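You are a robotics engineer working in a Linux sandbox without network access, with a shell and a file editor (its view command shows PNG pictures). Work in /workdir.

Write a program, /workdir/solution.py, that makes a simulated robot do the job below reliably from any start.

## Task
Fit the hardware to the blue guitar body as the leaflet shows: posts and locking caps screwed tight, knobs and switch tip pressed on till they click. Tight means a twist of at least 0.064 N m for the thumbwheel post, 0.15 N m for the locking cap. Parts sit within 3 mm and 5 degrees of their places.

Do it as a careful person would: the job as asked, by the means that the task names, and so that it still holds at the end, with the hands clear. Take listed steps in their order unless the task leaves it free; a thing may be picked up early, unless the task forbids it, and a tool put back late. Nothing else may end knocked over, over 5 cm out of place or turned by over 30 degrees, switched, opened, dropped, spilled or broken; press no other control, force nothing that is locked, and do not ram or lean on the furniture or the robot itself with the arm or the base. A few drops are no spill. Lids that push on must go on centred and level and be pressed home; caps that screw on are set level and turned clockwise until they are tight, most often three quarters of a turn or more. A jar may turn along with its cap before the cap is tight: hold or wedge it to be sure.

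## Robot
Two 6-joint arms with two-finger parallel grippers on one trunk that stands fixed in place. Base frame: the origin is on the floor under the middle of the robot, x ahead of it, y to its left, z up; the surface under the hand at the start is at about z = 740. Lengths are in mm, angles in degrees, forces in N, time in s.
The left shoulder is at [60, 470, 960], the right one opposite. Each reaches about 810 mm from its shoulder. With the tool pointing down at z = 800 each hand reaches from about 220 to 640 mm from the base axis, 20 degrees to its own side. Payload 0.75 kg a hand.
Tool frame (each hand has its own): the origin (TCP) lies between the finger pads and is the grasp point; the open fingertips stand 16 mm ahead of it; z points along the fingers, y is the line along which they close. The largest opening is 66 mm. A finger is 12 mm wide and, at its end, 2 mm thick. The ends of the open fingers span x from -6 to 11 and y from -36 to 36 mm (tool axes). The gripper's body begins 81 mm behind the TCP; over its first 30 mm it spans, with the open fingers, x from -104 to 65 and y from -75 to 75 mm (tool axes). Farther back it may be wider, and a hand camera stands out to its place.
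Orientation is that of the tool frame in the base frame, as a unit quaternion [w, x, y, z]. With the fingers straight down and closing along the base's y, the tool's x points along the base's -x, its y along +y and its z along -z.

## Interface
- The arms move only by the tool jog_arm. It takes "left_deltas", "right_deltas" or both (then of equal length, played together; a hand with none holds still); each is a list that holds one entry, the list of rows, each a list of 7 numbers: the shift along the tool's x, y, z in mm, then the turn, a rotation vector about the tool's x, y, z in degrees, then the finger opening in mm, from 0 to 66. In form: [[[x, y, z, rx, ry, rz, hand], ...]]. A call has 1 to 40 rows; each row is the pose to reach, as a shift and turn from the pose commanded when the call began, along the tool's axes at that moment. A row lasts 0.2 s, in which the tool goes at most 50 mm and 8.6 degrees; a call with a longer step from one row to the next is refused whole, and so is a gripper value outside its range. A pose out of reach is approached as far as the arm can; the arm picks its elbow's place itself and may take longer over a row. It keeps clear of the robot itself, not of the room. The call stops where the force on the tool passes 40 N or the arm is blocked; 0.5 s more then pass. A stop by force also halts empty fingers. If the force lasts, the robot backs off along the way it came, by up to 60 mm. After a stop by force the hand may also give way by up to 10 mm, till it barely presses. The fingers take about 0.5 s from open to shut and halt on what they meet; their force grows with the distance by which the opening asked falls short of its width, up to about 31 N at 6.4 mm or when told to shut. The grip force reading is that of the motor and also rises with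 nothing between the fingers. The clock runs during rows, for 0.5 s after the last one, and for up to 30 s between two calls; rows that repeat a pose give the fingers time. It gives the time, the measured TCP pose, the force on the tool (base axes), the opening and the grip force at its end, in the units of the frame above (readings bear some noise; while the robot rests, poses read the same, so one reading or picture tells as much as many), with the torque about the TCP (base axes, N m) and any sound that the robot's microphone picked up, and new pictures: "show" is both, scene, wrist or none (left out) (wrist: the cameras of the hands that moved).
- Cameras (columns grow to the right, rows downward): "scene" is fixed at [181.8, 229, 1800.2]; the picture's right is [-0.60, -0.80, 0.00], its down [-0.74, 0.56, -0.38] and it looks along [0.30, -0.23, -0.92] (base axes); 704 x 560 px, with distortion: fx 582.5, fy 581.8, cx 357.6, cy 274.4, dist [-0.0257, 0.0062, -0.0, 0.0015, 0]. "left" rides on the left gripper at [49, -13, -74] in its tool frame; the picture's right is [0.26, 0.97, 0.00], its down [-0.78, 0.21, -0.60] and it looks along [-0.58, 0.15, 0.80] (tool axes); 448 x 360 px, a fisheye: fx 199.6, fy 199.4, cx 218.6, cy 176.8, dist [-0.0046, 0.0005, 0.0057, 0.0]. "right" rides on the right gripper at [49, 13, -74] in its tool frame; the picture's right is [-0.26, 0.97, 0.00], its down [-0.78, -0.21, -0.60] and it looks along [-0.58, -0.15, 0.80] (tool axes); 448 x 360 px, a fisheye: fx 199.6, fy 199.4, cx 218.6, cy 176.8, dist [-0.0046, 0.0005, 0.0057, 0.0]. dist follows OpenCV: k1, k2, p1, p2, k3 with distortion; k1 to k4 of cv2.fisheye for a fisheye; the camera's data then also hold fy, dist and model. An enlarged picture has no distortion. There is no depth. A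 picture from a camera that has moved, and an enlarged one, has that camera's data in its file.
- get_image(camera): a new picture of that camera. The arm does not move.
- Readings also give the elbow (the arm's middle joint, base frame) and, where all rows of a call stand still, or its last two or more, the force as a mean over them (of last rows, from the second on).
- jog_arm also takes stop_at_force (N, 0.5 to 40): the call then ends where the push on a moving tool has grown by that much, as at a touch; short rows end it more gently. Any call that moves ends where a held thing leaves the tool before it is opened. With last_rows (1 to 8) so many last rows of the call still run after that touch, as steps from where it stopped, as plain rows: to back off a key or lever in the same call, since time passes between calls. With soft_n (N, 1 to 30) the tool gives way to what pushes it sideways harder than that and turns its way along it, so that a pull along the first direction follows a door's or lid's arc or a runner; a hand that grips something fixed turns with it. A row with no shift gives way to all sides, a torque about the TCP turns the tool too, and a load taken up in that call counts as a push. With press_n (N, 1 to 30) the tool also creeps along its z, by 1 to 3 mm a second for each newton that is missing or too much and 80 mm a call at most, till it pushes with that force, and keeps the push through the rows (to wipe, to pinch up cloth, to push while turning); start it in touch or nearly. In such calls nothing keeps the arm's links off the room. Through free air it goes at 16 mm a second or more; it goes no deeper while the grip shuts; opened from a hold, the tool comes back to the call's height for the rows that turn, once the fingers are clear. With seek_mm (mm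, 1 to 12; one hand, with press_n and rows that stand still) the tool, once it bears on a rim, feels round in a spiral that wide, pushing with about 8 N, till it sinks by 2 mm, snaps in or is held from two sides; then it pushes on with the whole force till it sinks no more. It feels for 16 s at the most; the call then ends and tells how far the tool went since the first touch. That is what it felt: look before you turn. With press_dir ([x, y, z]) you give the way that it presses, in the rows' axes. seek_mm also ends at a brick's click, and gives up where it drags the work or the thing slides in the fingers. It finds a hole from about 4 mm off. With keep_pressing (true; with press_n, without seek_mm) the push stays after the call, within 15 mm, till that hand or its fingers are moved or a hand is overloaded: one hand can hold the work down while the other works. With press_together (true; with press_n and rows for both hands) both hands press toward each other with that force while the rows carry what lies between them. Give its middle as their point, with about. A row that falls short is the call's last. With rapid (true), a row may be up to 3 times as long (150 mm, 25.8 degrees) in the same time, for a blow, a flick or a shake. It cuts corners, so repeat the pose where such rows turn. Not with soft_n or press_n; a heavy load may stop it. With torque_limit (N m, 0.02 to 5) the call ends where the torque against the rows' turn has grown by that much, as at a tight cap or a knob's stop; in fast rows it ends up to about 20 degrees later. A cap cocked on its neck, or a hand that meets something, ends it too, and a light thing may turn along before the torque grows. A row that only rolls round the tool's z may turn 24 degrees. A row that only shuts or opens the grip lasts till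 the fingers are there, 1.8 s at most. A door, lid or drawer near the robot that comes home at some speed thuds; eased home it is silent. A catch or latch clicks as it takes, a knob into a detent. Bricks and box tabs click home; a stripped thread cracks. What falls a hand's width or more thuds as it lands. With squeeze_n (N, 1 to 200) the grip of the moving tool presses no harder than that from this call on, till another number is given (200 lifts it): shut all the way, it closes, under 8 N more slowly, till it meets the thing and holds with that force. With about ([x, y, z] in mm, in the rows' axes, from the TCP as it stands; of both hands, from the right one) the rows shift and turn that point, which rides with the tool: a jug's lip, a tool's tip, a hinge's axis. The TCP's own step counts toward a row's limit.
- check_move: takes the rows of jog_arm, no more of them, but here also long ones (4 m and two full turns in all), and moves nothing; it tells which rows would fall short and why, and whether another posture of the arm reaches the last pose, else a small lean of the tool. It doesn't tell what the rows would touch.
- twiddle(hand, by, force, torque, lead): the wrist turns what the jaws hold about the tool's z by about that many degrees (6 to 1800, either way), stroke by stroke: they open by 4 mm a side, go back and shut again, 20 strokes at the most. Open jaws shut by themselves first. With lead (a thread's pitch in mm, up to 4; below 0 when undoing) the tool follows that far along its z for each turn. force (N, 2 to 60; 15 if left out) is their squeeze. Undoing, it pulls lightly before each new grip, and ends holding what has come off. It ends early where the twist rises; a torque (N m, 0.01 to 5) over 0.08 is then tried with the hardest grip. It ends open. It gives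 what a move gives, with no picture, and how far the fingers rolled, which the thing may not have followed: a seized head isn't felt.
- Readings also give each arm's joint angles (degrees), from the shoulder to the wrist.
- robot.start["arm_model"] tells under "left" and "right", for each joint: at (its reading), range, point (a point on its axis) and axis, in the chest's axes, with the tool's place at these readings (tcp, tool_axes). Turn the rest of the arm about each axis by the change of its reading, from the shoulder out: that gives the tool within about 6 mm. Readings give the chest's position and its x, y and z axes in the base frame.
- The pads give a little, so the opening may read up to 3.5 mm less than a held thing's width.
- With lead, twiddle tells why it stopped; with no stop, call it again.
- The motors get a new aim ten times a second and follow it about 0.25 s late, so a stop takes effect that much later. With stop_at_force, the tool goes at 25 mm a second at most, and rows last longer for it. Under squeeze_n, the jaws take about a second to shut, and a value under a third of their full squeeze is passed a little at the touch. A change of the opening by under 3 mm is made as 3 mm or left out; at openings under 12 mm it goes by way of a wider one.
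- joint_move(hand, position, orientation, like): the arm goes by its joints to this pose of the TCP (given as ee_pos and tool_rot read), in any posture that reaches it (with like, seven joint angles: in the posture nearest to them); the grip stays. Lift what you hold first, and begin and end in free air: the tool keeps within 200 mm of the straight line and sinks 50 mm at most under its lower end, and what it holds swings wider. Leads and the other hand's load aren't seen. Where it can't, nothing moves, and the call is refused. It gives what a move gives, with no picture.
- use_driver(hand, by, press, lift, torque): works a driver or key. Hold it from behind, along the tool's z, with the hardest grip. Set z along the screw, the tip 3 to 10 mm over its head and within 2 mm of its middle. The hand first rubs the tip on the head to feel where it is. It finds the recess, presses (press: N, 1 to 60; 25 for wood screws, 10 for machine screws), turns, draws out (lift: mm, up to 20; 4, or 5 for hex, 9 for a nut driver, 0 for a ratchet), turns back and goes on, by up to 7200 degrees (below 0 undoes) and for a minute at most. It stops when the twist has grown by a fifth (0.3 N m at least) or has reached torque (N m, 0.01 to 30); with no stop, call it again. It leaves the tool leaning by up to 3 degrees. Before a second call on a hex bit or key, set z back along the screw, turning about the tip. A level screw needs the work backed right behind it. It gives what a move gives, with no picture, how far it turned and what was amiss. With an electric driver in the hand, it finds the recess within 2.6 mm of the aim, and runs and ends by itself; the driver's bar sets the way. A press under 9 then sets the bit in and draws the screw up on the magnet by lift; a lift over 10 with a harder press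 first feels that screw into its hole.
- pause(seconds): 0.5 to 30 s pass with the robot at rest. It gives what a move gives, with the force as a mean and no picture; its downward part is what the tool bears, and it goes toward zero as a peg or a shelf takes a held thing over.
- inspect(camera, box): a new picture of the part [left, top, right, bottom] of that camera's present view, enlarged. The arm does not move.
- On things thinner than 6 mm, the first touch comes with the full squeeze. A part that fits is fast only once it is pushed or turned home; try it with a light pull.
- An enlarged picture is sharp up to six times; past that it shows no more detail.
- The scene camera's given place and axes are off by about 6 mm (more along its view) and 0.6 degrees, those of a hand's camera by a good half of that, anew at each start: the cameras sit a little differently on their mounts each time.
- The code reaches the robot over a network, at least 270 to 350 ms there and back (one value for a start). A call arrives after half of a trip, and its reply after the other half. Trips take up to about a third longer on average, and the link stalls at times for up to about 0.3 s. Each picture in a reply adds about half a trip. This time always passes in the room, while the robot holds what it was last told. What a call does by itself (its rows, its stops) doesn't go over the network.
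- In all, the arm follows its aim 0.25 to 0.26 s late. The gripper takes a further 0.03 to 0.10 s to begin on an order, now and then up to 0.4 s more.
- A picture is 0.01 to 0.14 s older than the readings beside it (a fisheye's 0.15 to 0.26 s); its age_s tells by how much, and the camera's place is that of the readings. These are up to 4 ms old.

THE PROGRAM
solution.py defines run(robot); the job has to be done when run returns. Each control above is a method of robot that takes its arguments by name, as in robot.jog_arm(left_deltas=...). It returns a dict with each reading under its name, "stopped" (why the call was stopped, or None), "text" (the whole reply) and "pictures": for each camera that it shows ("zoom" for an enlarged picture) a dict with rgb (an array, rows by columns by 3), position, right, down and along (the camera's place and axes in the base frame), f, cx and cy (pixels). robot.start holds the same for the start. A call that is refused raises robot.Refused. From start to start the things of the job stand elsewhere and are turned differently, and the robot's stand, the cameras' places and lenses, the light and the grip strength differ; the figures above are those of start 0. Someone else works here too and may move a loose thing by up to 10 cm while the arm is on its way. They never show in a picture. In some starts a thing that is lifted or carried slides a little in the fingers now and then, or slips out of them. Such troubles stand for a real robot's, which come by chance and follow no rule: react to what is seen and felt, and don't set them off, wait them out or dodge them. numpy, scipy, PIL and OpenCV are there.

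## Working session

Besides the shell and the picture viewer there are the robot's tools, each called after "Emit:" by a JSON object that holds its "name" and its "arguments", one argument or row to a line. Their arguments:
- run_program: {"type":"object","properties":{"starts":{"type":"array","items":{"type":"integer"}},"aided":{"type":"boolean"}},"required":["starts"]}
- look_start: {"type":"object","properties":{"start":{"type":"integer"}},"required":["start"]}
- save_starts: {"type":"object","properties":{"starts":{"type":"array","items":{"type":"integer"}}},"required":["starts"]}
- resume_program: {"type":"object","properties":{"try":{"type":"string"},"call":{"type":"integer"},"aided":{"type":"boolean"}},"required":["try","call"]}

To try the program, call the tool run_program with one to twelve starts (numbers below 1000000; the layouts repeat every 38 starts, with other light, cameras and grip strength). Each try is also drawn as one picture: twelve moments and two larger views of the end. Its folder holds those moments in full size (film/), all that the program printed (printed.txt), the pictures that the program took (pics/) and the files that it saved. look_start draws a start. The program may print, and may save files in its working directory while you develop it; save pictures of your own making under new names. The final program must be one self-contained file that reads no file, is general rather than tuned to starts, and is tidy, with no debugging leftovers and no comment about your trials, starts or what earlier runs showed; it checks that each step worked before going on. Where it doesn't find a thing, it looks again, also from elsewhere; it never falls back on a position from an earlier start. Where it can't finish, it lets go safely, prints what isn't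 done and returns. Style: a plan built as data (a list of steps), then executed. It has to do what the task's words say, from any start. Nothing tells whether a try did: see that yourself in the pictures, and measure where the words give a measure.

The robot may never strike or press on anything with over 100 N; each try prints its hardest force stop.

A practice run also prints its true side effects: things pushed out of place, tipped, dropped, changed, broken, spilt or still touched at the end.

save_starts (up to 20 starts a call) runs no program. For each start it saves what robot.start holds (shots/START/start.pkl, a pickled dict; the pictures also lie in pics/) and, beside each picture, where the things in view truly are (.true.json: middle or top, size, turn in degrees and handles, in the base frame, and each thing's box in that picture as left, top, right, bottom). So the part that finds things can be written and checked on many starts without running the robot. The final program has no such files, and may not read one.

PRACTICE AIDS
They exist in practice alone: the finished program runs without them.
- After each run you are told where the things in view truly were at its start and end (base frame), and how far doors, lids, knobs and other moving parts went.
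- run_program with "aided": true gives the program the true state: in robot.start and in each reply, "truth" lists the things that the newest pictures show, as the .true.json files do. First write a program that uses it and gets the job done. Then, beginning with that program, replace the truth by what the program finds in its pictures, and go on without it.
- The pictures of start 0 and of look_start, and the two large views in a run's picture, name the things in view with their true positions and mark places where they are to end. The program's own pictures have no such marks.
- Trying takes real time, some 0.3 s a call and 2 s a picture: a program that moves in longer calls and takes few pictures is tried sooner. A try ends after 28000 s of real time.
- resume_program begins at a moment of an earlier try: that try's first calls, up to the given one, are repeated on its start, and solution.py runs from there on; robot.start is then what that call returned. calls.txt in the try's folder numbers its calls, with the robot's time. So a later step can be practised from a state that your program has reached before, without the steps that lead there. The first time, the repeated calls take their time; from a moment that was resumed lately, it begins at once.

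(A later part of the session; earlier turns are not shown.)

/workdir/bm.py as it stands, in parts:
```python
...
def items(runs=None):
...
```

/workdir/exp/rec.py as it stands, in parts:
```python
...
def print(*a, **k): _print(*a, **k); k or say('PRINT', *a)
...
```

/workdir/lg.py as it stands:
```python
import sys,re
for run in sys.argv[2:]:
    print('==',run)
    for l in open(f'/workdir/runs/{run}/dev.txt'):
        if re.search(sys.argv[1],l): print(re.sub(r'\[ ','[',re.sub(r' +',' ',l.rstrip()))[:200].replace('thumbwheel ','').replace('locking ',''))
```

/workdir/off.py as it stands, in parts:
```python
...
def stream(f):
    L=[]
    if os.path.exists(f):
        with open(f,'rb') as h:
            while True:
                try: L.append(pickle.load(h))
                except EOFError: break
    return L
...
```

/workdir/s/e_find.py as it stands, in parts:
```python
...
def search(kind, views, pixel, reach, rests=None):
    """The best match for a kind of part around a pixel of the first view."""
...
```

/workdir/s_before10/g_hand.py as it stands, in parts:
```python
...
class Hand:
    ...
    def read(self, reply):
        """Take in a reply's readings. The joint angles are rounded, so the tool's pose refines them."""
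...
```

```bash
cd /workdir && python3 lg.py 'STEP|plan|again|STOPPED.*force|PRINT|examine|hunted|body' 013_start7 | cut -c1-170 | head -120
```

```text
== 013_start7
[53 140] STEP 0 black pickup at (0, 0) known bcckkkpppprrsssssstt
[53 140] plan black pickup [104.1 381. -30.9] t0 h-0 sc0.74 left final lean 22 23 tips [-2.42 0. 20.62] open 44.0
[56 149] again black pickup [106.8 381.9 -30.6] t1 h0 sc0.65 [2.7 0.96 0.33]
[68 169] body [0.33 -0.18 0.82 0.07 -0.14 0.18] sc 0.89 seen 269
[80 189] body [-0.26 0.32 0.03 0.14 -0.15 0.34] sc 0.78 seen 357
[81 189] examine black pickup at (0, 0) [0.05 0.08 -15.72 0.05 -0.5 -0.08] sc 0.63 views 1 BEARS
[81 189] STEP 1 cream pickup at (0, -88) known bcckkkppprrsssssstt
[81 189] plan cream pickup [172.1 275.5 -28.5] t3 h119 sc0.60 left via cream pickup [-58. -38. 13.] t0 h120 sc0.60 lean 24 23 tips [-1.91 0. 15.38] open 44.0
[83 195] again cream pickup [171.3 275.8 -29. ] t2 h118 sc0.57 [-0.79 0.3 -0.43]
[95 217] again cream pickup [-56.8 -38.2 13.5] t1 h120 sc0.54 [0.12 -0.72 -1.29]
[95 217] plan cream pickup [-56.8 -38.2 13.5] t1 h120 sc0.54 right final lean 6 8 tips [-0.2 0. 18.51] open 44.0
[98 229] again cream pickup [-58.5 -37.1 13.9] t1 h120 sc0.53 [-1.7 1.09 0.48]
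[107 244] body [0.17 -0.19 -0.23 0.07 -0.07 0.09] sc 0.83 seen 211
[121 269] body [-0.03 0.03 0.16 0.06 -0.09 0.05] sc 0.83 seen 289
[122 269] examine cream pickup at (0, -88) [0.19 -0.19 -15.23 -0.03 -0.51 0.05] sc 0.74 views 1 BEARS
[122 269] STEP 2 pickup ring at (0, 0) known bcckkkpprrsssssstt
[122 269] plan pickup ring [-40.7 281.1 -40.4] t0 h109 sc0.68 left final lean -30 -30 tips [2.48 0. 3.8 ] open 53.0
[125 279] again pickup ring [-42.8 282.6 -40.2] t0 h109 sc0.78 [-2.09 1.48 0.19]
[136 303] body [-0.61 -0.69 0.02 0.04 -0.21 0.23] sc 0.84 seen 311
[148 323] body [-0.99 -0.24 -0.51 0.11 -0.32 0.28] sc 0.86 seen 383
[149 323] examine pickup ring at (0, 0) [-0.53 0.82 -0.89 0. 0.05 0.12] sc 0.98 views 1 BEARS
[149 323] STEP 3 pickup ring at (0, -88) known bcckkkpprsssssstt
[149 323] plan pickup ring [-18.9 381.1 -40.4] t0 h0 sc0.73 left via pickup ring [-26. 98. 3.5] t0 h30 sc0.73 lean 0 0 tips [0. 0. 2.] open 53.0
[151 332] again pickup ring [-18.9 381.2 -40.2] t0 h0 sc0.69 [0.05 0.14 0.25]
[161 351] again pickup ring [-23.9 97.6 3.7] t0 h30 sc0.61 [0.26 0.33 -0.63]
[161 351] plan pickup ring [-23.9 97.6 3.7] t0 h30 sc0.61 right final lean -45 -45 tips [1.41 0. 4.91] open 53.0
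[164 364] again pickup ring [-25.7 97.1 3.7] t0 h30 sc0.66 [-1.77 -0.55 -0.06]
[174 380] body [-0.3 0.44 -0.28 -0.01 0.03 -0. ] sc 0.79 seen 265
[186 400] body [-0.56 0.57 -0.01 0.06 0.02 0.01] sc 0.84 seen 340
[187 400] examine pickup ring at (0, -88) [0.44 0.85 1.15 -0.07 0.23 0.48] sc 0.92 views 1 BEARS
[187 400] STEP 4 post at (43, 44) known bcckkkppsssssstt
[187 400] plan post [87.2 -312.6 -32.9] t90 h84 sc0.62 right via post [-82. -238. -33.1] t47 h-150 sc0.62 lean 15 -28 tips [4.83 0. 11.51] open 28.0
[190 413] again post [88.9 -312.8 -33.1] t90 h84 sc0.74 [1.67 -0.18 -0.21]
[204 441] again post [-81.5 -239.2 -33.3] t48 h-150 sc0.60 [0.07 0.29 -0.43]
[204 441] plan post [-81.5 -239.2 -33.3] t48 h-150 sc0.60 right final lean 11 -38 tips [-3.41 0. 11.64] open 28.0
[206 445] again post [-82.1 -239.6 -33.4] t48 h-150 sc0.70 [-0.63 -0.43 -0.13]
[216 464] body [-0.82 -0.16 -0.05 -0.23 -0.03 0.02] sc 0.84 seen 259
[232 489] body [-0.82 0. 0.04 -0.18 0.02 0.09] sc 0.84 seen 304
[233 489] examine post at (43, 44) [-0.09 -0.28 -6.16 -0.62 0.46 -0.5 ] sc 0.65 views 1 BEARS
[236 500] body [-0.02 0.3 1.15 0.05 -0.16 0.22] sc 0.80 seen 79
[284 682] PRINT post at (43, 44): the fingers did not get hold of it; looking again
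[288 687] body [-0.25 2.39 0.25 0.12 -0.03 0.32] sc 0.54 seen 298
[289 687] examine post at (43, 44) [-0.22 0.21 -10.7 -0.2 0.25 -0.08] sc 0.56 views 1 BEARS
[291 690] body [-0.63 3.25 0.69 -0.06 -0.07 0.31] sc 0.78 seen 109
[308 728] PRINT post at (43, 44): the fingers did not get hold of it; looking again
[310 731] body [-0.93 3.83 1.09 0.16 -0.07 0.86] sc 0.83 seen 177
[311 731] examine post at (43, 44) [0.19 0.24 -9.48 0.46 -0.09 0.89] sc 0.59 views 1 BEARS
[313 736] body [1.24 1.21 1.01 0.33 0.24 0.22] sc 0.61 seen 85
[321 760] PRINT post at (43, 44): the fingers did not get hold of it; looking again
[323 765] body [-4.35 5.68 1.22 -0.14 -0.12 1.69] sc 0.84 seen 376
[324 765] examine post at (43, 44) [-0.35 0.36 -9.73 0.45 -0.16 -0.04] sc 0.65 views 1 BEARS
[326 771] body [0.15 3.95 0.43 0.24 0.33 0.44] sc 0.64 seen 103
[331 782] PRINT post at (43, 44): the fingers did not get hold of it; looking again
[333 785] body [0.5 4.06 -0.44 0.28 0.47 0.78] sc 0.43 seen 248
[337 796] body [-2.04 1.99 0.66 0.34 0.23 0.1 ] sc 0.41 seen 197
[340 799] body [-2.31 2.55 0.71 0.42 0.24 0.26] sc 0.42 seen 193
[351 827] hunted post 1
[351 827] plan post [-135.5 -360.5 -33.1] t91 h80 sc0.65 right final lean -46 45 tips [-3.54 0. 12.09] open 28.0
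[354 838] again post [-133.9 -359.2 -32.9] t90 h79 sc0.72 [1.65 1.24 0.11]
[362 851] body [0. 0. 0. 0. 0. 0.] sc 0.29 seen 197
[443 969] PRINT post at (43, 44): it does not go in; setting it aside
[448 980] again post [-99.6 -214.3 -33.3] t48 h47 sc0.74 [-6.94 11.19 0.79]
[448 980] plan post [-99.6 -214.3 -33.3] t48 h47 sc0.74 right final lean -10 38 tips [-3.41 0. 11.64] open 28.0
[450 984] again post [-99.4 -214.2 -33.2] t48 h46 sc0.68 [0.23 0.01 0.1 ]
[458 1000] PRINT post at (43, 44): the fingers did not get hold of it; looking again
[461 1002] hunted post 1
[461 1002] plan post [-110.6 -221.1 -33.2] t47 h74 sc0.68 right final lean 10 -38 tips [-3.41 0. 11.64] open 28.0
[463 1010] again post [-111.2 -221.6 -33.3] t48 h73 sc0.68 [-0.64 -0.54 -0.16]
[475 1029] body [0. 0. 0. 0. 0. 0.] sc 0.18 seen 257
[599 1207] PRINT post at (43, 44): it does not go in; setting it aside
[604 1221] PRINT post at (43, 44): it is not where it was; looking again
[609 1226] hunted post 1
[609 1226] plan post [-106.4 -185.9 -33.7] t131 h-47 sc0.57 right via post [-82. -238. -33.1] t47 h150 sc0.57 lean -41 43 tips [-3. 0. 12.8] open 28.0
[611 1236] again post [-105.4 -185.8 -33.7] t131 h-53 sc0.45 [0.96 0.12 0. ]
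[625 1266] again post [-80.2 -237.9 -33.8] t131 h-37 sc0.72 [0.27 -1.93 -3.56]
[625 1266] PRINT FAILED 4 10 attempts were not enough
[625 1266] STEP 5 post at (-43, 44) known bcckkkpsssssstt
[625 1266] plan post [-80.2 -237.9 -33.8] t131 h-37 sc0.72 right via post [-82. -238. -33.1] t47 h150 sc0.72 lean -41 43 tips [-3. 0. 12.8] open 28.0
[627 1275] again post [-79.5 -237.7 -33.5] t131 h-44 sc0.52 [0.77 0.18 0.25]
[638 1298] again post [-81.8 -237.1 -32.9] t47 h153 sc0.67 [-0.37 1.01 0.14]
[638 1298] plan post [-81.8 -237.1 -32.9] t47 h153 sc0.67 right final lean 10 -38 tips [-3.41 0. 11.64] open 28.0
[640 1306] again post [-82.4 -237. -33.4] t48 h152 sc0.76 [-0.54 0.14 -0.48]
[649 1321] body [0. 0. 0. 0. 0. 0.] sc 0.05 seen 298
[749 1452] PRINT post at (-43, 44): it does not go in; setting it aside
[754 1465] again post [-83. -231.6 -34. ] t132 h4 sc0.72 [-0.49 5.09 -0.33]
[754 1465] plan post [-83. -231.6 -34. ] t132 h4 sc0.72 right via post [-82. -238. -33.] t90 h-30 sc0.72 lean -27 15 tips [-4.83 0. 14.09] open 28.0
[756 1470] again post [-82.6 -231.4 -33.5] t132 h1 sc0.56 [0.42 0.22 0.46]
[768 1491] again post [-82.2 -241.5 -32.9] t91 h150 sc0.74 [-0. -0.16 -0.45]
[768 1491] plan post [-82.2 -241.5 -32.9] t91 h150 sc0.74 right final lean 46 -45 tips [3.54 0. 12.09] open 28.0
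[770 1495] again post [-82.1 -241.2 -32.8] t90 h151 sc0.66 [0.09 0.25 0.1 ]
[779 1511] body [-6.83 0.84 2.19 0.56 0.72 1.17] sc 0.44 seen 243
[876 1638] PRINT post at (-43, 44): it does not go in; setting it aside
[881 1651] again post [-81.6 -237.5 -33.2] t47 h-149 sc0.72 [1.69 0.52 -1.5 ]
[881 1651] plan post [-81.6 -237.5 -33.2] t47 h-149 sc0.72 right final lean 10 -38 tips [-3.41 0. 11.64] open 28.0
[883 1654] again post [-81.9 -237.6 -33.3] t47 h-149 sc0.69 [-0.36 -0.17 -0.03]
[895 1675] body [0. 0. 0. 0. 0. 0.] sc 0.05 seen 309
[1000 1816] PRINT post at (-43, 44): it does not go in; setting it aside
[1005 1829] again post [-82.7 -236.2 -33.3] t47 h-149 sc0.70 [-0.21 -0.3 0.11]
[1005 1829] plan post [-82.7 -236.2 -33.3] t47 h-149 sc0.70 right final lean 9 -38 tips [-3.41 0. 11.64] open 28.0
[1007 1832] again post [-82.9 -236.1 -33.3] t47 h-150 sc0.70 [-0.11 0.12 0.01]
[1016 1848] body [0. 0. 0. 0. 0. 0.] sc 0.20 seen 310
[1118 1983] PRINT post at (-43, 44): it does not go in; setting it aside
[1123 1996] again post [-84.5 -238. -33.2] t47 h-148 sc0.69 [0.12 -0.24 0.2 ]
[1123 1996] plan post [-84.5 -238. -33.2] t47 h-148 sc0.69 right final lean 9 -38 tips [-3.41 0. 11.64] open 28.0
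[1125 1999] again post [-84.5 -238.1 -33.3] t47 h-149 sc0.69 [-0.01 -0.15 -0.05]
[1134 2015] body [0. 0. 0. 0. 0. 0.] sc 0.04 seen 292
[1230 2140] PRINT post at (-43, 44): it does not go in; setting it aside
[1235 2153] again post [-83.9 -238.7 -33.2] t47 h-148 sc0.69 [-0.12 -0.37 0.04]
[1235 2153] plan post [-83.9 -238.7 -33.2] t47 h-148 sc0.69 right final lean 9 -38 tips [-3.41 0. 11.64] open 28.0
[1237 2156] again post [-83.8 -238.6 -33.3] t47 h-148 sc0.69 [0.07 0.06 -0.05]
[1249 2177] body [0. 0. 0. 0. 0. 0.] sc 0.04 seen 300
[1356 2319] PRINT post at (-43, 44): it does not go in; setting it aside
[1361 2332] again post [-83.5 -238.6 -33.2] t47 h-147 sc0.69 [-0.38 -0.27 0.29]
[1361 2332] plan post [-83.5 -238.6 -33.2] t47 h-147 sc0.69 right final lean 10 -38 tips [-3.41 0. 11.64] open 28.0
[1363 2334] again post [-83.2 -238.8 -33.3] t47 h-149 sc0.70 [0.31 -0.14 -0.01]
[1371 2349] body [0. 0. 0. 0. 0. 0.] sc 0.06 seen 291
[1462 2466] PRINT post at (-43, 44): it does not go in; setting it aside
[1467 2479] again post [-83.4 -239.2 -33.2] t47 h-147 sc0.70 [-0.29 -0.58 0.27]
[1467 2479] plan post [-83.4 -239.2 -33.2] t47 h-147 sc0.70 right final lean 10 -38 tips [-3.41 0. 11.64] open 28.0
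```

```bash
cd /workdir && cat > st.py <<'E'
from off import *
run,a,b=sys.argv[1],int(sys.argv[2]),int(sys.argv[3])
for n,name,k,r in stream(f'runs/{run}/log.pkl'):
    if a<=n<=b and name!='inspect':
        side='left' if 'left_deltas' in k or k.get('hand')=='left' else 'right'
        rows=k.get(side+'_deltas',[[[0]*7]])[0]
        print(n,'%.0f'%r['time'],name[:3],side[0],len(rows),'g%.0f'%rows[-1][6],{x:y for x,y in k.items() if x in('torque_limit','squeeze_n')},'w',r[side+'_grip_width'],'ff',r[side+'_finger_force'],'F',r[side+'_ft_force'],'T',r[side+'_ft_torque'],'p',r[side+'_ee_pos'],(r['stopped'] or '')[11:50])
E
python3 lg.py 'stroke|turn|settle|body' 013_start7 | awk -F'[][ ]' '$2>=233 && $2<=335' | cut -c1-150; python3 st.py 013_start7 238 286
```

```text
[233 489] stroke left 95 lean 30 tips [44.99 43.83 4.2 ]
[236 500] body [-0.02 0.3 1.15 0.05 -0.16 0.22] sc 0.80 seen 79
[239 506] settle [1.01 1.71 -0.72] -> [-0.07 0.13 -1. ] [-0.15 0.26 -0.4 ] 1 calls
[241 516] turn 95 wary
[243 519] settle [0.09 1.27 1.17] -> [0.26 -0.12 0.09] [0.04 -0.12 -0.22] 2 calls
[245 529] turn 95 wary
[245 529] settle [1.15 1.02 0.28] -> [1.15 1.02 0.28] [-0.09 0.09 0.04] 0 calls
[247 539] turn 95 wary
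[248 540] settle [1.78 0.14 1.98] -> [-0.58 0.41 0.97] [0.21 0.33 -0.25] 1 calls
[250 550] turn 95 wary
[251 551] settle [-2.07 -0.3 -0.23] -> [0.08 -0.14 -0.11] [-0.03 -0.49 -0.16] 1 calls
[253 560] turn 95
[253 560] settle [-0.47 0.35 -1.12] -> [-0.47 0.35 -1.12] [0.16 0.31 -0.1 ] 0 calls
[255 570] turn 95
[255 570] settle [-1.02 0.38 -0.81] -> [-1.02 0.38 -0.81] [0.08 0.1 -0.02] 0 calls
[257 579] turn 95
[257 579] settle [0.36 0.65 0.28] -> [0.36 0.65 0.28] [0.08 0.09 -0.1 ] 0 calls
[259 588] turn 94
[259 588] settle [0.93 -0.13 0.17] -> [0.93 -0.13 0.17] [-0.11 -0.1 0.21] 0 calls
[261 598] turn 95
[261 598] settle [-0.46 0.32 0.39] -> [-0.46 0.32 0.39] [0.04 -0.12 -0.04] 0 calls
[263 607] turn 95
[264 609] settle [0.27 -0.61 2.17] -> [-0.15 -0.89 1.06] [-0.02 0.06 0.2 ] 1 calls
[266 618] turn 95
[266 618] settle [0.25 1.14 -1.1 ] -> [0.25 1.14 -1.1 ] [0.05 -0.08 -0.07] 0 calls
[268 627] turn 95
[268 627] settle [-0.79 -0.6 -0.41] -> [-0.79 -0.6 -0.41] [0.13 0.23 -0.39] 0 calls
[270 637] turn 94
[270 637] settle [0.93 0.36 0.38] -> [0.93 0.36 0.38] [0. -0.2 0.29] 0 calls
[272 646] turn 95
[272 646] settle [0.31 0.22 0.31] -> [0.31 0.22 0.31] [0. -0.12 -0.3 ] 0 calls
[274 655] turn 94
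[277 660] settle [0.22 -1.01 2.77] -> [0.2 -0.84 0.86] [-0.08 0.08 0.37] 3 calls
[279 670] turn 95
[281 673] settle [0.01 -0.71 2.57] -> [0.88 -0.92 0.47] [-0.02 -0.19 0.63] 2 calls
[288 687] body [-0.25 2.39 0.25 0.12 -0.03 0.32] sc 0.54 seen 298
[289 687] stroke left 95 lean 30 tips [44.99 43.83 4.2 ]
[291 690] body [-0.63 3.25 0.69 -0.06 -0.07 0.31] sc 0.78 seen 109
[295 698] settle [-0.18 0.71 -2.57] -> [-0.32 -0.81 -0.61] [-0.29 -0.17 -0.24] 2 calls
[297 708] turn 94 wary
[300 714] settle [-0.59 1.13 -2.06] -> [0.56 0.47 -0.77] [0.01 -0.23 0.13] 3 calls
[303 718] turn 1 STOP wary
[305 722] settle [-0.88 0.61 -2.14] -> [-0.82 0.26 -0.32] [-0.33 -0.13 -0.22] 2 calls
[310 731] body [-0.93 3.83 1.09 0.16 -0.07 0.86] sc 0.83 seen 177
[311 731] stroke left 95 lean 30 tips [44.99 43.83 4.2 ]
[313 736] body [1.24 1.21 1.01 0.33 0.24 0.22] sc 0.61 seen 85
[319 748] settle [0.19 -2.38 4.34] -> [-0.01 -0.88 3.15] [0.1 -0.55 1.63] 4 calls
[323 765] body [-4.35 5.68 1.22 -0.14 -0.12 1.69] sc 0.84 seen 376
[324 765] stroke left 95 lean 30 tips [44.99 43.83 4.2 ]
[326 771] body [0.15 3.95 0.43 0.24 0.33 0.44] sc 0.64 seen 103
[328 775] settle [0.45 -0.23 0.42] -> [0.45 -0.23 0.42] [-0.13 0.11 0.21] 0 calls
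[333 785] body [0.5 4.06 -0.44 0.28 0.47 0.78] sc 0.43 seen 248
238 504 jog l 5 g28 {} w 27.7 ff 0.1 F [1.8, -3.2, -0.3] T [0.05, 0.02, 0.08] p [528.2, 30.1, 816.6] 
239 506 jog l 5 g28 {} w 27.7 ff 0.0 F [3.3, -3.7, -1.1] T [-0.03, 0.03, 0.01] p [527.2, 28.7, 816.3] 
240 511 jog l 18 g0 {'squeeze_n': 20, 'torque_limit': 0.09} w 20.7 ff 17.0 F [-1.8, -0.4, -5.2] T [-0.12, -0.16, 0.09] p [533.4, 38.8, 808.5] 
241 516 jog l 18 g28 {} w 27.7 ff 0.1 F [1.4, -1.9, 0.0] T [0.11, 0.02, 0.07] p [527.3, 29.6, 818.5] 
242 517 jog l 4 g28 {} w 27.7 ff 0.0 F [1.8, -0.5, -1.3] T [-0.06, -0.08, 0.0] p [526.4, 28.4, 815.9] 
243 519 jog l 4 g28 {} w 27.7 ff 0.1 F [-1.7, 3.0, 0.0] T [-0.07, -0.02, -0.08] p [527.4, 28.3, 817.4] 
244 524 jog l 18 g0 {'squeeze_n': 20, 'torque_limit': 0.09} w 20.7 ff 16.9 F [1.5, -0.9, 0.5] T [-0.05, 0.05, -0.05] p [533.2, 37.7, 810.3] 
245 529 jog l 18 g28 {} w 27.7 ff 0.1 F [2.4, -4.2, -0.1] T [0.12, 0.02, 0.02] p [528.4, 29.5, 817.6] 
246 534 jog l 18 g0 {'squeeze_n': 20, 'torque_limit': 0.09} w 20.7 ff 17.1 F [1.1, -1.0, -0.4] T [-0.09, 0.02, 0.02] p [533.2, 38.5, 809.3] 
247 539 jog l 18 g28 {} w 27.7 ff 0.1 F [0.2, -1.0, -0.4] T [0.07, 0.01, 0.01] p [528.9, 28.5, 819.3] 
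248 540 jog l 4 g28 {} w 27.7 ff 0.0 F [1.3, -1.3, -0.8] T [0.13, 0.03, 0.02] p [526.8, 28.9, 818.3] 
249 545 jog l 18 g0 {'squeeze_n': 20, 'torque_limit': 0.09} w 20.7 ff 17.6 F [1.9, -1.0, -0.5] T [0.06, 0.03, -0.03] p [533.6, 38.5, 809.9] 
250 550 jog l 18 g28 {} w 27.7 ff 0.0 F [-1.5, 2.4, 0.6] T [-0.04, -0.07, -0.09] p [525.2, 28.2, 817.1] 
251 551 jog l 4 g28 {} w 27.7 ff 0.1 F [2.8, -3.4, -1.3] T [-0.06, 0.04, 0.04] p [527.0, 28.2, 817.2] 
252 556 jog l 18 g0 {'squeeze_n': 20} w 20.7 ff 16.9 F [-3.1, 0.7, -0.3] T [-0.1, -0.15, 0.07] p [533.2, 38.9, 809.3] 
253 560 jog l 18 g28 {} w 27.7 ff 0.0 F [2.3, -2.6, -0.9] T [0.11, 0.06, 0.03] p [526.9, 28.8, 816.2] 
254 565 jog l 18 g0 {'squeeze_n': 20} w 20.7 ff 17.0 F [1.6, -2.5, 0.2] T [-0.05, 0.0, 0.01] p [533.3, 38.8, 808.3] 
255 570 jog l 18 g28 {} w 27.7 ff 0.1 F [-1.5, 1.6, -1.3] T [0.06, -0.03, 0.03] p [526.2, 28.8, 816.5] 
256 574 jog l 18 g0 {'squeeze_n': 20} w 20.5 ff 16.7 F [6.8, -4.8, -0.2] T [0.11, 0.09, -0.09] p [533.3, 38.5, 808.8] 
257 579 jog l 18 g28 {} w 27.5 ff 0.1 F [2.3, -2.2, -1.1] T [0.11, 0.04, 0.05] p [527.6, 29.1, 817.6] 
258 584 jog l 18 g0 {'squeeze_n': 20} w 20.5 ff 16.8 F [-2.3, 0.2, -0.2] T [-0.15, -0.09, 0.1] p [533.0, 37.7, 809.9] 
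259 588 jog l 18 g28 {} w 27.7 ff 0.0 F [1.8, -3.0, 0.0] T [0.1, 0.02, 0.06] p [528.1, 28.3, 817.5] 
260 593 jog l 18 g0 {'squeeze_n': 20} w 20.5 ff 16.5 F [-3.0, 0.8, -0.1] T [-0.12, -0.13, 0.06] p [533.0, 37.2, 809.4] 
261 598 jog l 18 g28 {} w 27.5 ff 0.1 F [1.5, -2.4, -0.2] T [0.12, 0.01, 0.04] p [526.7, 28.7, 817.7] 
262 602 jog l 18 g0 {'squeeze_n': 20} w 20.7 ff 17.2 F [6.6, -6.4, -0.2] T [0.01, 0.08, -0.05] p [533.2, 38.6, 809.7] 
263 607 jog l 18 g28 {} w 27.7 ff 0.0 F [-2.6, 4.1, 0.3] T [-0.08, -0.06, -0.03] p [527.5, 27.9, 819.5] 
264 609 jog l 4 g28 {} w 27.7 ff 0.0 F [0.2, 0.1, -0.2] T [0.03, -0.02, 0.0] p [527.1, 27.6, 818.4] 
265 613 jog l 18 g0 {'squeeze_n': 20} w 20.7 ff 16.9 F [2.4, -1.1, -0.2] T [0.04, 0.09, -0.03] p [533.0, 37.4, 810.2] 
266 618 jog l 18 g28 {} w 27.7 ff 0.0 F [-0.4, 1.8, -1.3] T [-0.1, -0.08, -0.06] p [527.4, 29.5, 816.2] 
267 623 jog l 18 g0 {'squeeze_n': 20} w 20.7 ff 16.5 F [-4.1, 0.7, -0.8] T [-0.11, -0.11, 0.1] p [533.0, 38.0, 809.8] 
268 627 jog l 18 g28 {} w 27.7 ff 0.1 F [-0.6, 0.3, -1.2] T [0.09, 0.01, 0.01] p [526.5, 27.9, 816.9] 
269 632 jog l 18 g0 {'squeeze_n': 20} w 20.7 ff 17.4 F [2.1, -1.6, -0.2] T [0.02, 0.07, -0.04] p [533.1, 37.7, 808.6] 
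270 637 jog l 18 g28 {} w 27.7 ff 0.1 F [-2.4, 3.0, -0.7] T [-0.04, -0.08, -0.05] p [528.1, 28.7, 817.7] 
271 642 jog l 18 g0 {'squeeze_n': 20} w 20.7 ff 16.7 F [5.2, -3.3, 0.3] T [0.05, 0.12, -0.03] p [532.8, 37.7, 809.5] 
272 646 jog l 18 g28 {} w 27.7 ff 0.1 F [-0.6, 0.1, -0.8] T [-0.1, -0.09, -0.11] p [527.5, 28.6, 817.6] 
273 651 jog l 18 g0 {'squeeze_n': 20} w 20.5 ff 16.7 F [-4.6, 2.3, -0.4] T [-0.09, -0.11, 0.06] p [533.0, 37.6, 809.8] 
274 655 jog l 18 g28 {} w 27.5 ff 0.0 F [-0.2, 0.9, -0.2] T [0.08, 0.02, -0.01] p [527.5, 27.5, 820.1] 
275 657 jog l 4 g28 {} w 27.5 ff 0.0 F [-2.2, 1.6, -0.9] T [-0.1, -0.05, -0.08] p [526.9, 29.0, 814.3] 
276 659 jog l 4 g28 {} w 27.5 ff 0.0 F [4.4, -5.1, -0.5] T [0.09, 0.09, 0.08] p [527.6, 27.5, 815.7] 
277 660 jog l 4 g28 {} w 27.5 ff 0.1 F [-2.0, 2.8, -0.5] T [-0.08, -0.05, -0.02] p [527.5, 27.6, 818.2] 
278 665 jog l 18 g0 {'squeeze_n': 20} w 20.5 ff 16.4 F [-0.2, -0.7, -0.2] T [-0.12, -0.08, 0.08] p [532.8, 36.4, 810.5] 
279 670 jog l 18 g28 {} w 27.5 ff 0.0 F [-2.7, 2.3, -0.4] T [-0.06, -0.08, -0.06] p [527.2, 27.7, 819.9] 
280 671 jog l 4 g28 {} w 27.5 ff 0.0 F [0.4, -0.1, -1.4] T [0.05, 0.0, -0.01] p [527.3, 28.4, 816.1] 
281 673 jog l 4 g28 {} w 27.5 ff 0.0 F [1.9, -1.7, 0.0] T [0.02, -0.01, -0.01] p [528.1, 27.4, 817.8] 
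282 677 jog l 18 g0 {'squeeze_n': 20} w 2.9 ff 16.3 F [1.0, -0.7, 2.2] T [0.15, 0.13, -0.02] p [530.4, 34.8, 815.6] row 11 (left hand): the held thing left
283 678 joi l 1 g0 {} w 2.9 ff 16.6 F [1.1, -1.1, 0.9] T [0.06, 0.19, 0.0] p [530.4, 34.8, 815.7] 
284 682 jog l 14 g28 {} w 27.7 ff 0.0 F [2.3, -4.1, -0.4] T [0.09, 0.04, 0.05] p [527.4, 28.3, 817.6] 
285 684 jog l 6 g66 {} w 65.9 ff 0.0 F [11.0, -13.9, -8.1] T [-0.08, -0.03, -0.07] p [505.8, 39.1, 823.4] 
286 685 joi l 1 g0 {} w 65.9 ff 0.1 F [-3.6, 3.9, 0.9] T [-0.07, -0.05, -0.07] p [506.7, 37.3, 832.3] 
```

```bash
cd /workdir && python3 lg.py 'STEP|stroke|STOPPED.*(force|block|left the)|PRINT|examine|hunted|body|turn.*STOP' 013_start12 | awk -F'[][ ]' '$2>=190 && $2<=1350' | cut -c1-150
```

```text
[190 439] body [-0.32 -0.59 -0.89 0.02 0.08 -0. ] sc 0.82 seen 272
[201 457] body [-0.44 -0.49 -0.63 0.04 0.15 -0. ] sc 0.86 seen 336
[202 457] examine pickup ring at (0, -88) [0.43 0.94 1.19 -0.02 0.31 -0.06] sc 0.93 views 1 BEARS
[202 457] STEP 4 post at (43, 44) known cckkkppssssssttt
[228 518] body [0.28 0.89 -0.41 0.22 -0.08 0.32] sc 0.75 seen 232
[252 553] body [0.54 0.82 -0.62 0.14 -0.07 0.15] sc 0.79 seen 172
[253 553] examine post at (43, 44) [0.36 0.1 -6.09 0.66 0.45 -0.2 ] sc 0.53 views 1 BEARS
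[253 553] stroke left 70 lean 35 tips [45.29 43.8 4.57]
[255 558] body [-0.33 0.65 0.19 0.12 -0.07 0. ] sc 0.77 seen 188
[317 784] turn 30 STOP wary
[320 790] turn 6 STOP wary
[323 794] body [-2.34 3.79 -0.25 0.04 0.21 0.48] sc 0.68 seen 252
[324 794] examine post at (43, 44) [-0.17 0.11 -10.29 0.35 0.18 0.72] sc 0.48 views 1 BEARS
[324 794] STEP 5 post at (-43, 44) known cckkkpssssssttt
[337 825] body [-2.96 1.14 -0.06 0.24 -0.19 0.83] sc 0.77 seen 230
[356 855] body [-3.07 1.14 -0.26 0.12 -0.17 0.81] sc 0.78 seen 181
[357 855] examine post at (-43, 44) [-0.34 0.21 -5.74 -0.75 0.22 -0.26] sc 0.56 views 1 BEARS
[357 855] stroke left 115 lean 15 tips [-41.98 44.18 2.99]
[360 866] body [0. 0. 0. 0. 0. 0.] sc 0.37 seen 235
[378 928] STOPPED stopped in row 1 (left hand): the held thing left the tool; the commanded pose is now the measured one
[380 932] PRINT post at (-43, 44): the fingers did not get hold of it; looking again
[381 934] STOPPED stopped in row 6 (left hand): the force on the tool passed its limit at 40 N (the readings are from after the stop); the commanded p
[384 938] body [-1.18 3.17 -0.01 0.09 0.29 0.72] sc 0.52 seen 320
[385 938] examine post at (-43, 44) [-0.55 -0.39 -11.24 -0.48 -0.24 -0.1 ] sc 0.45 views 1 BEARS
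[385 938] stroke left 115 lean 15 tips [-41.98 44.18 2.99]
[387 941] body [0. 0. 0. 0. 0. 0.] sc 0.37 seen 250
[420 1080] STOPPED stopped in row 21 (left hand): the held thing left the tool; the commanded pose is now the measured one
[422 1086] PRINT post at (-43, 44): the fingers did not get hold of it; looking again
[424 1090] body [-2.16 2.05 1.89 -0.3 0.62 0.46] sc 0.46 seen 236
[427 1094] body [-1.65 -0.61 0.6 0.11 0.9 0.23] sc 0.42 seen 274
[430 1100] body [-1.86 -2.04 2.01 0.17 0.77 0.68] sc 0.44 seen 227
[437 1112] hunted post 0
[584 1382] hunted post 0
[584 1382] PRINT FAILED 5 no post is to be seen
[584 1382] STEP 13 tailpiece at (0, 92) known cckkkssssssttt
[613 1446] body [-3.68 1.46 -0.47 -0.2 0.67 0.54] sc 0.51 seen 150
[638 1487] body [-5.55 1.3 0.07 -0.18 0.51 1.19] sc 0.67 seen 182
[639 1487] examine tailpiece at (0, 92) [0.03 -0.56 -1.55 1.07 -2.75 1.17] sc 0.58 views 1 BEARS
[639 1487] STEP 14 cap at (43, 92) known cckkksssssstt
[665 1545] body [0. 0. 0. 0. 0. 0.] sc 0.40 seen 142
[769 1682] PRINT cap at (43, 92): it does not go in; setting it aside
[784 1713] body [-3.75 2.8 -2.1 -0.15 0.6 1.44] sc 0.72 seen 167
[883 1843] PRINT cap at (43, 92): it does not go in; setting it aside
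[902 1880] body [-4.52 3.16 -2.18 -0.11 0.55 1.74] sc 0.73 seen 204
[950 1946] body [-4.92 3.55 -1.73 -0.15 0.45 1.79] sc 0.75 seen 297
[953 1952] body [-2. 4.91 -1.23 -0.25 0.56 0.93] sc 0.80 seen 180
[956 1956] body [-1.21 4.41 -0.78 0.31 0.3 0.42] sc 0.74 seen 110
[957 1956] examine cap at (43, 92) [-2.62 -0.77 18.61 0.38 -1.12 -2.91] sc 0.45 views 3 PERCHED
[959 1966] body [0. 0. 0. 0. 0. 0.] sc 0.24 seen 122
[969 1979] body [0. 0. 0. 0. 0. 0.] sc 0.28 seen 292
[988 2012] body [1.83 0.63 -0.97 0.07 -0.01 0.64] sc 0.68 seen 198
[989 2012] examine cap at (43, 92) [-0.46 -0.12 19.18 -0.09 -0.15 -1.54] sc 0.51 views 1 BEARS
[989 2012] stroke left 100 lean 30 tips [44.93 92.52 19.93]
[991 2019] body [0.26 1.49 0.42 -0.01 -0.08 0.48] sc 0.74 seen 129
[1000 2038] turn 38 STOP wary
[1063 2234] STOPPED stopped in row 18 (left hand): the held thing left the tool; the commanded pose is now the measured one
[1065 2239] PRINT cap at (43, 92): the fingers did not get hold of it; looking again
[1067 2242] body [-0.76 2.74 0.27 0.25 0.72 0.76] sc 0.70 seen 133
[1068 2242] examine cap at (43, 92) [0.18 1.21 13.25 0.01 -0.41 -0.19] sc 0.67 views 1 BEARS
[1068 2242] stroke left 100 lean 30 tips [44.93 92.52 19.93]
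[1070 2247] body [1.23 2.85 0.46 0.21 0.32 0.66] sc 0.57 seen 123
[1079 2265] turn 15 STOP wary
[1083 2273] turn 18 STOP wary
[1087 2280] turn 0 STOP wary
[1094 2292] turn 3 STOP wary
[1101 2305] turn 14 STOP wary
[1104 2312] body [0. 0. 0. 0. 0. 0.] sc 0.39 seen 47
[1108 2323] body [-1.83 1.96 0.46 0.35 -0.39 0.38] sc 0.86 seen 128
[1111 2326] body [-1.64 2.04 0.56 0.35 -0.34 0.32] sc 0.85 seen 127
[1112 2326] examine cap at (43, 92) [-0.21 0.81 15.72 -0.56 0.39 0.66] sc 0.49 views 3 BEARS
[1112 2326] STEP 15 cap at (-43, 92) known ckkksssssstt
[1123 2347] body [-1.18 0.73 -0.5 0.13 -0.25 0.71] sc 0.86 seen 83
[1140 2374] body [-2.22 1.49 -0.91 -0.21 -0.02 1.4 ] sc 0.85 seen 199
[1141 2374] examine cap at (-43, 92) [0.68 -0.96 18.19 0.27 -0.07 0.65] sc 0.75 views 1 BEARS
[1141 2374] stroke left 180 lean 0 tips [-43. 92. 17.42]
[1144 2387] body [-2.09 1.52 -0.13 -0.05 0.18 1.61] sc 0.81 seen 207
[1189 2578] PRINT cap at (-43, 92): the fingers did not get hold of it; looking again
[1191 2582] body [0. 0. 0. 0. 0. 0.] sc 0.13 seen 189
[1194 2586] body [0. 0. 0. 0. 0. 0.] sc 0.36 seen 170
[1197 2591] body [0. 0. 0. 0. 0. 0.] sc 0.13 seen 150
[1206 2615] hunted cap 0
[1284 2760] STOPPED stopped in row 14 (right hand): the arm was blocked; the commanded pose is now the measured one
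[1286 2763] STOPPED stopped in row 7 (right hand): the arm was blocked; the commanded pose is now the measured one
[1288 2767] STOPPED stopped in row 10 (right hand): the arm was blocked (hand on something outside); the commanded pose is now the measured one
```

```bash
cd /workdir && cat > tb.py <<'E'
from off import *
import re
for run in sys.argv[1:]:
    last=None; out=[]; steps=[(int(m[1]),m[2]) for m in re.finditer(r'\[(\d+) \d+\] STEP (\d+)',open(f'runs/{run}/dev.txt').read())]
    for n,name,k,r in stream(f'runs/{run}/log.pkl'):
        for t in r.get('truth') or []:
            if 'body' in t['name']:
                p=np.r_[t['centre'][:2],t['yaw']]
                if last is None: first=p; last=p
                if abs(p-last).max()>.9: out.append('%d(s%s):%s'%(n,([s for a,s in steps if a<=n] or ['-'])[-1],','.join('%g'%x for x in (p-first).round(1)))); last=p
    print(run,first if last is not None else None,*out)
E
python3 - <<'E'
import os; os.chdir('/workdir')
from off import *
L=stream('runs/013_start12/log.pkl')
print(L[0][3]['truth'][0]); print([t['name'] for t in L[0][3]['truth']]); print([(n,name,[t['name'] for t in r.get('truth') or []]) for n,name,k,r in L[320:326]])
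E
python3 tb.py $(ls runs | grep 013_)
```

```text
{'name': 'black humbucker pickup', 'centre': [611.0, 361.0, 762.0], 'size': [38.0, 70.0, 27.0], 'yaw': 3.0, 'tilt': 0, 'foot_top_z': [749.0, 776.0]}
['black humbucker pickup', 'pickup ring', 'cream humbucker pickup', 'pickup ring', 'guitar bridge', 'brass saddle', 'brass saddle', 'brass saddle', 'brass saddle', 'brass saddle', 'brass saddle', 'tailpiece', 'thumbwheel post', 'locking cap', 'thumbwheel post', 'locking cap']
[(320, 'jog_arm', ['black humbucker pickup', 'pickup ring', 'cream humbucker pickup', 'pickup ring', 'guitar bridge', 'brass saddle', 'brass saddle', 'brass saddle', 'brass saddle', 'brass saddle', 'brass saddle', 'tailpiece', 'thumbwheel post', 'locking cap', 'thumbwheel post', 'locking cap']), (321, 'jog_arm', ['black humbucker pickup', 'pickup ring', 'cream humbucker pickup', 'pickup ring', 'guitar bridge', 'brass saddle', 'brass saddle', 'brass saddle', 'brass saddle', 'brass saddle', 'brass saddle', 'tailpiece', 'thumbwheel post', 'locking cap', 'thumbwheel post', 'locking cap']), (322, 'jog_arm', ['black humbucker pickup', 'pickup ring', 'cream humbucker pickup', 'pickup ring', 'guitar bridge', 'brass saddle', 'brass saddle', 'brass saddle', 'brass saddle', 'brass saddle', 'brass saddle', 'tailpiece', 'thumbwheel post', 'locking cap', 'thumbwheel post', 'locking cap']), (323, 'inspect', ['black humbucker pickup', 'pickup ring', 'cream humbucker pickup', 'pickup ring', 'guitar bridge', 'brass saddle', 'brass saddle', 'brass saddle', 'brass saddle', 'brass saddle', 'brass saddle', 'tailpiece', 'thumbwheel post', 'locking cap', 'thumbwheel post', 'locking cap']), (324, 'inspect', ['black humbucker pickup', 'pickup ring', 'cream humbucker pickup', 'pickup ring', 'guitar bridge', 'brass saddle', 'brass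 saddle', 'brass saddle', 'brass saddle', 'brass saddle', 'brass saddle', 'tailpiece', 'thumbwheel post', 'locking cap', 'thumbwheel post', 'locking cap']), (325, 'jog_arm', ['black humbucker pickup', 'pickup ring', 'cream humbucker pickup', 'pickup ring', 'guitar bridge', 'brass saddle', 'brass saddle', 'brass saddle', 'brass saddle', 'brass saddle', 'brass saddle', 'tailpiece', 'thumbwheel post', 'locking cap', 'thumbwheel post', 'locking cap'])]
013_start10 None
013_start11 None
013_start12 None
013_start16 None
013_start18 None
013_start2 None
013_start3 None
013_start4 None
013_start5 None
013_start6 None
013_start7 None
013_start8 None
```

```bash
cd /workdir && cat > tb.py <<'E'
from off import *
import re
for run in sys.argv[1:]:
    last=None; out=[]; txt=open(f'runs/{run}/dev.txt').read(); steps=[(int(m[1]),m[2]) for m in re.finditer(r'\[(\d+) \d+\] STEP (\d+)',txt)]
    begin=min([a for a,s in steps if int(s)>=4]+[9999]); s0=int(run.split('start')[1]); name=None
    for n,_,k,r in stream(f'runs/{run}/log.pkl'):
        if n<begin: continue
        for t in r.get('truth') or []:
            if 'humbucker' in t['name'] and 788<t['centre'][2]<792 and name in (None,t['name']):
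                p=np.r_[t['centre'][:2],t['yaw']]; name=t['name']
                if last is None: first=p; last=p
                if abs(p-last).max()>1.9: out.append('%d(s%s):%s'%(n,([s for a,s in steps if a<=n] or ['-'])[-1],','.join('%g'%x for x in (p-first).round(1)))); last=p
    print(run,first if last is not None else None,*out, 'end',p-first if last is not None else '')
E
python3 tb.py $(ls runs | grep 013_)
```

```text
013_start10 [493. -55.  90.] 521(s5):-1,-2,0 end [-1. -1.  0.]
013_start11 [492.  -5. -90.] 430(s5):-2,0,0 end [-2.  1.  0.]
013_start12 [543.  -7.  90.] 285(s4):-2,1,1 382(s5):-4,3,2 967(s14):-8,6,4 971(s14):-1,3,2 972(s14):1,1,1 1033(s14):0,3,2 1182(s15):-3,6,2 1183(s15):10,-8,1 1184(s15):11,-10,1 1186(s15):13,-11,1 1189(s15):16,-15,1 end [ 16. -15.   1.]
013_start16 [492.  -7. -90.] 837(s15):-3,3,1 end [-3.  4.  1.]
013_start18 None end 
013_start2 [ 491. -107.  -90.] end [1. 1. 0.]
013_start3 [ 493. -156.  -90.] 517(s5):-5,-4,2 519(s5):-3,-3,1 988(s14):-1,-2,1 end [-1. -1.  1.]
013_start4 [543.  -6. -90.] 236(s4):-2,1,1 868(s15):-4,2,1 end [-3.  1.  1.]
013_start5 [491.  -5. -90.] end [0. 0. 0.]
013_start6 [ 542. -244.  -90.] end [0. 1. 0.]
013_start7 [491.  -5. -90.] 309(s4):-2,1,1 322(s4):-3,3,2 400(s4):-5,4,2 578(s4):-6,6,2 end [-6.  6.  2.]
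013_start8 [ 442. -105.   90.] end [-1. -1.  0.]
```

```bash
cd /workdir && cat > sk.py <<'E'
import sys,re
for run in sys.argv[1:]:
    line=''
    for l in open(f'/workdir/runs/{run}/dev.txt'):
        if m:=re.search(r'STEP (\d+)',l): step=m[1]
        if m:=re.search(r'\[(\d+) \d+\] stroke (\w)\w+ (\d+) lean (\S+)',l):
            if line: print(line)
            line=f'{run[4:]} s{step} @{m[1]} {m[2]} {m[3]} L{m[4]}:'; tot=0
        if m:=re.search(r' turn (\d+) (STOP)? ?(wary)?',l):
            tot+=int(m[1]); line+=(' %s*(%d)'%(m[1],tot) if m[2] else ' w' if m[3] else ' .')
        if 'did not get hold' in l and line: print(line,'LOST at',tot); line=''
        if 'twisted' in l: line+=' =%d'%tot
        if (m:=re.search(r'examine.*\[ *(\S+) +(\S+) +(\S+) .*sc (\S+)',l)) and line: print(line,'z',m[3],m[4]); line=''
E
python3 sk.py $(ls runs | grep 013_)
```

```text
start10 s4 @383 l 80 L35: w w w w . . . . . . . . . . . . . . . . . w 1*(1764) 1*(1765) =1765 z -9.32 0.61
start10 s5 @494 l 125 L20: w w w . . . . . . . . . . . 1*(1750) w w w 18*(2140) 15*(2155) =2155 z -8.8 0.53
start10 s14 @754 l 100 L25: w w w . . . . . . . . . . . . . . 1*(1699) 2*(1701) =1701 z 14.7 0.68
start10 s15 @873 l 180 L0: w w . . . . . . LOST at 1440
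start10 s15 @912 l 180 L0: 0*(0) 2*(2) 1*(3) 1*(4) 3*(7) =7 z 15.52 0.68
start11 s4 @236 l 85 L25: w w w w . . . . . . . . . . . . . . . . 9*(1708) w w w 9*(1972) 6*(1978) =1978 z -8.98 0.53
start11 s4 @325 l 85 L25: w 5*(90) 7*(97) w 1*(183) 34*(217) 6*(223) 9*(232) w . . . . . . . . . . . . . . . . 8*(1681) w 7*(1773) 8*(1781) =1781 z -10.7 0.60
start11 s5 @433 l 180 L0: w w . . . . . . . . 2*(1800) 3*(1803) =1803 z -9.48 0.55
start11 s14 @841 l 130 L20: w w w . . . . . . . . . . 2*(1689) 10*(1699) =1699 z 14.92 0.65
start11 s15 @945 l 180 L0: w w . . . . . . . . 1*(1797) 1*(1798) =1798 z 15.36 0.65
start12 s4 @253 l 70 L35: w w w w w . . . . . . . . . . . . . . . . . . . 30*(1717) 6*(1723) =1723 z -10.29 0.48
start12 s5 @357 l 115 L15: w w w . LOST at 463
start12 s5 @385 l 115 L15: w w w . . . . . . . LOST at 1157
start12 s14 @989 l 100 L30: 38*(38) w w w . . . . . . . . . . LOST at 1339
start12 s14 @1068 l 100 L30: 15*(15) 18*(33) 0*(33) 3*(36) 14*(50) =50 z 15.72 0.49
start12 s15 @1141 l 180 L0: w w . . . . . . . LOST at 1619
start16 s4 @236 l 85 L25: w w w w . . . . . . . . . . . . . . . . 10*(1706) 15*(1721) =1721 z -9.55 0.56
start16 s5 @335 l 180 L0: 43*(43) w w . . . . . . . . 3*(1844) 1*(1845) =1845 z -9.08 0.63
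start16 s14 @720 l 130 L20: w w w . . . . . . . . . . 2*(1691) 1*(1692) =1692 z 14.73 0.68
start16 s15 @808 l 180 L0: w w . . . . . . LOST at 1440
start16 s15 @841 l 180 L0: 1*(1) 2*(3) 2*(5) 2*(7) 1*(8) =8 z 15.34 0.75
start18 s14 @775 l 180 L0: w w . . . . . . LOST at 1440
start18 s14 @812 l 180 L0: 17*(17) 3*(20) 22*(42) 17*(59) 1*(60) =60 z 15.04 0.83
start18 s15 @1002 l 180 L0: w w . . . . . . . . 1*(1800) 17*(1817) =1817 z 15.57 0.80
start2 s4 @246 r 60 L25: w w w w w . . . . . . . . . . . . . . . . . . . . . . . w w 18*(1818) w 2*(1879) 1*(1880) =1880 z -9.23 0.60
start2 s5 @387 r 180 L0: w w . . . . . . . . 3*(1800) 2*(1802) =1802 z -9.11 0.54
start2 s14 @1092 r 85 L35: w w w w . . . . . . . . . . . . . . . . 1*(1700) w 10*(1794) 9*(1803) =1803 z 15.66 0.79
start2 s15 @1189 r 135 L20: w w w . . . . . . . . . . 2*(1754) 5*(1759) =1759 z 16. 0.74
start3 s4 @397 r 110 L5: w w w . . . . . . . . . . . . . 16*(1772) 1*(1773) =1773 z -9.91 0.56
start3 s5 @485 r 180 L0: w w . . . . . . . LOST at 1619
start3 s5 @522 r 180 L0: 17*(17) 38*(55) 17*(72) 41*(113) 17*(130) =130 z -6.39 0.48
start3 s5 @548 r 180 L0: 21*(21) 37*(58) 3*(61) 18*(79) 39*(118) =118 z -10.07 0.54
start3 s14 @972 r 120 L25: w w w . . . . . . . . . . . 8*(1693) 13*(1706) =1706 z 14.86 0.61
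start3 s15 @1072 r 180 L0: w w . . . . . . . . 6*(1806) 4*(1810) =1810 z 14.33 0.75
start4 s4 @225 l 70 L35: w w w w w . . . . . . . . . . . . . . . . . . . 0*(1688) 0*(1688) =1688 z -9.52 0.56
start4 s5 @345 l 115 L20: w w w . . . . . . . . . . . . w 5*(1843) 31*(1874) =1874 z -9.09 0.60
start4 s14 @671 l 105 L35: w w w . . . . . . . . . . LOST at 1374
start4 s14 @720 l 105 L35: 2*(2) w 11*(118) 1*(119) 15*(134) 16*(150) 10*(160) =160 z 14.62 0.71
start4 s15 @833 l 180 L5: w w . . . . . . . . 4*(1800) 7*(1807) =1807 z 15.62 0.66
start4 s15 @898 l 180 L5: 1*(1) 2*(3) 6*(9) 2*(11) 6*(17) =17 z 14.94 0.71
start5 s4 @230 l 85 L25: w w w w . . . . . . . . . . . . . . . . 2*(1698) w 1*(1784) w w 3*(1957) w 1*(2043) w 1*(2129) w 4*(2218) w =2303 z -9.23 0.58
start5 s5 @390 l 180 L0: w w . . . . . . . . 35*(1833) 6*(1839) =1839 z -8.53 0.51
start5 s14 @734 l 130 L20: w w w . . . . . . . . . . 23*(1711) 1*(1712) =1712 z 15.57 0.72
start5 s15 @805 l 180 L0: w w . . . . . . . . 9*(1808) 4*(1812) =1812 z 15.67 0.68
start6 s4 @378 r 110 L25: w w w . . . . . . . . . . . . . 1*(1760) 1*(1761) =1761 z -10.16 0.56
start6 s5 @465 r 180 L0: w w . . . . . . . . 1*(1797) 2*(1799) =1799 z -9.15 0.51
start6 s14 @734 r 95 L35: w w w w . . . . . . . . . . . . . . 11*(1722) 11*(1733) =1733 z 15.18 0.75
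start6 s15 @843 r 155 L15: w w . . . . . . . . . 2*(1704) 0*(1704) =1704 z 15.6 0.75
start7 s4 @233 l 95 L30: w w w w . . . . . . . . . . . . LOST at 1517
start7 s4 @289 l 95 L30: w 1*(95) LOST at 95
start7 s4 @311 l 95 L30: LOST at 0
start7 s4 @324 l 95 L30: LOST at 0
start8 s4 @253 r 180 L5: w w . . . . . . . . 5*(1802) 5*(1807) =1807 z -9.92 0.63
start8 s14 @574 r 125 L25: w w w . . . . . . . . . . . 11*(1758) 1*(1759) =1759 z 15.21 0.81
start8 s15 @664 r 180 L0: w w . . . . . . . . 2*(1797) 1*(1798) =1798 z 15.35 0.77
```

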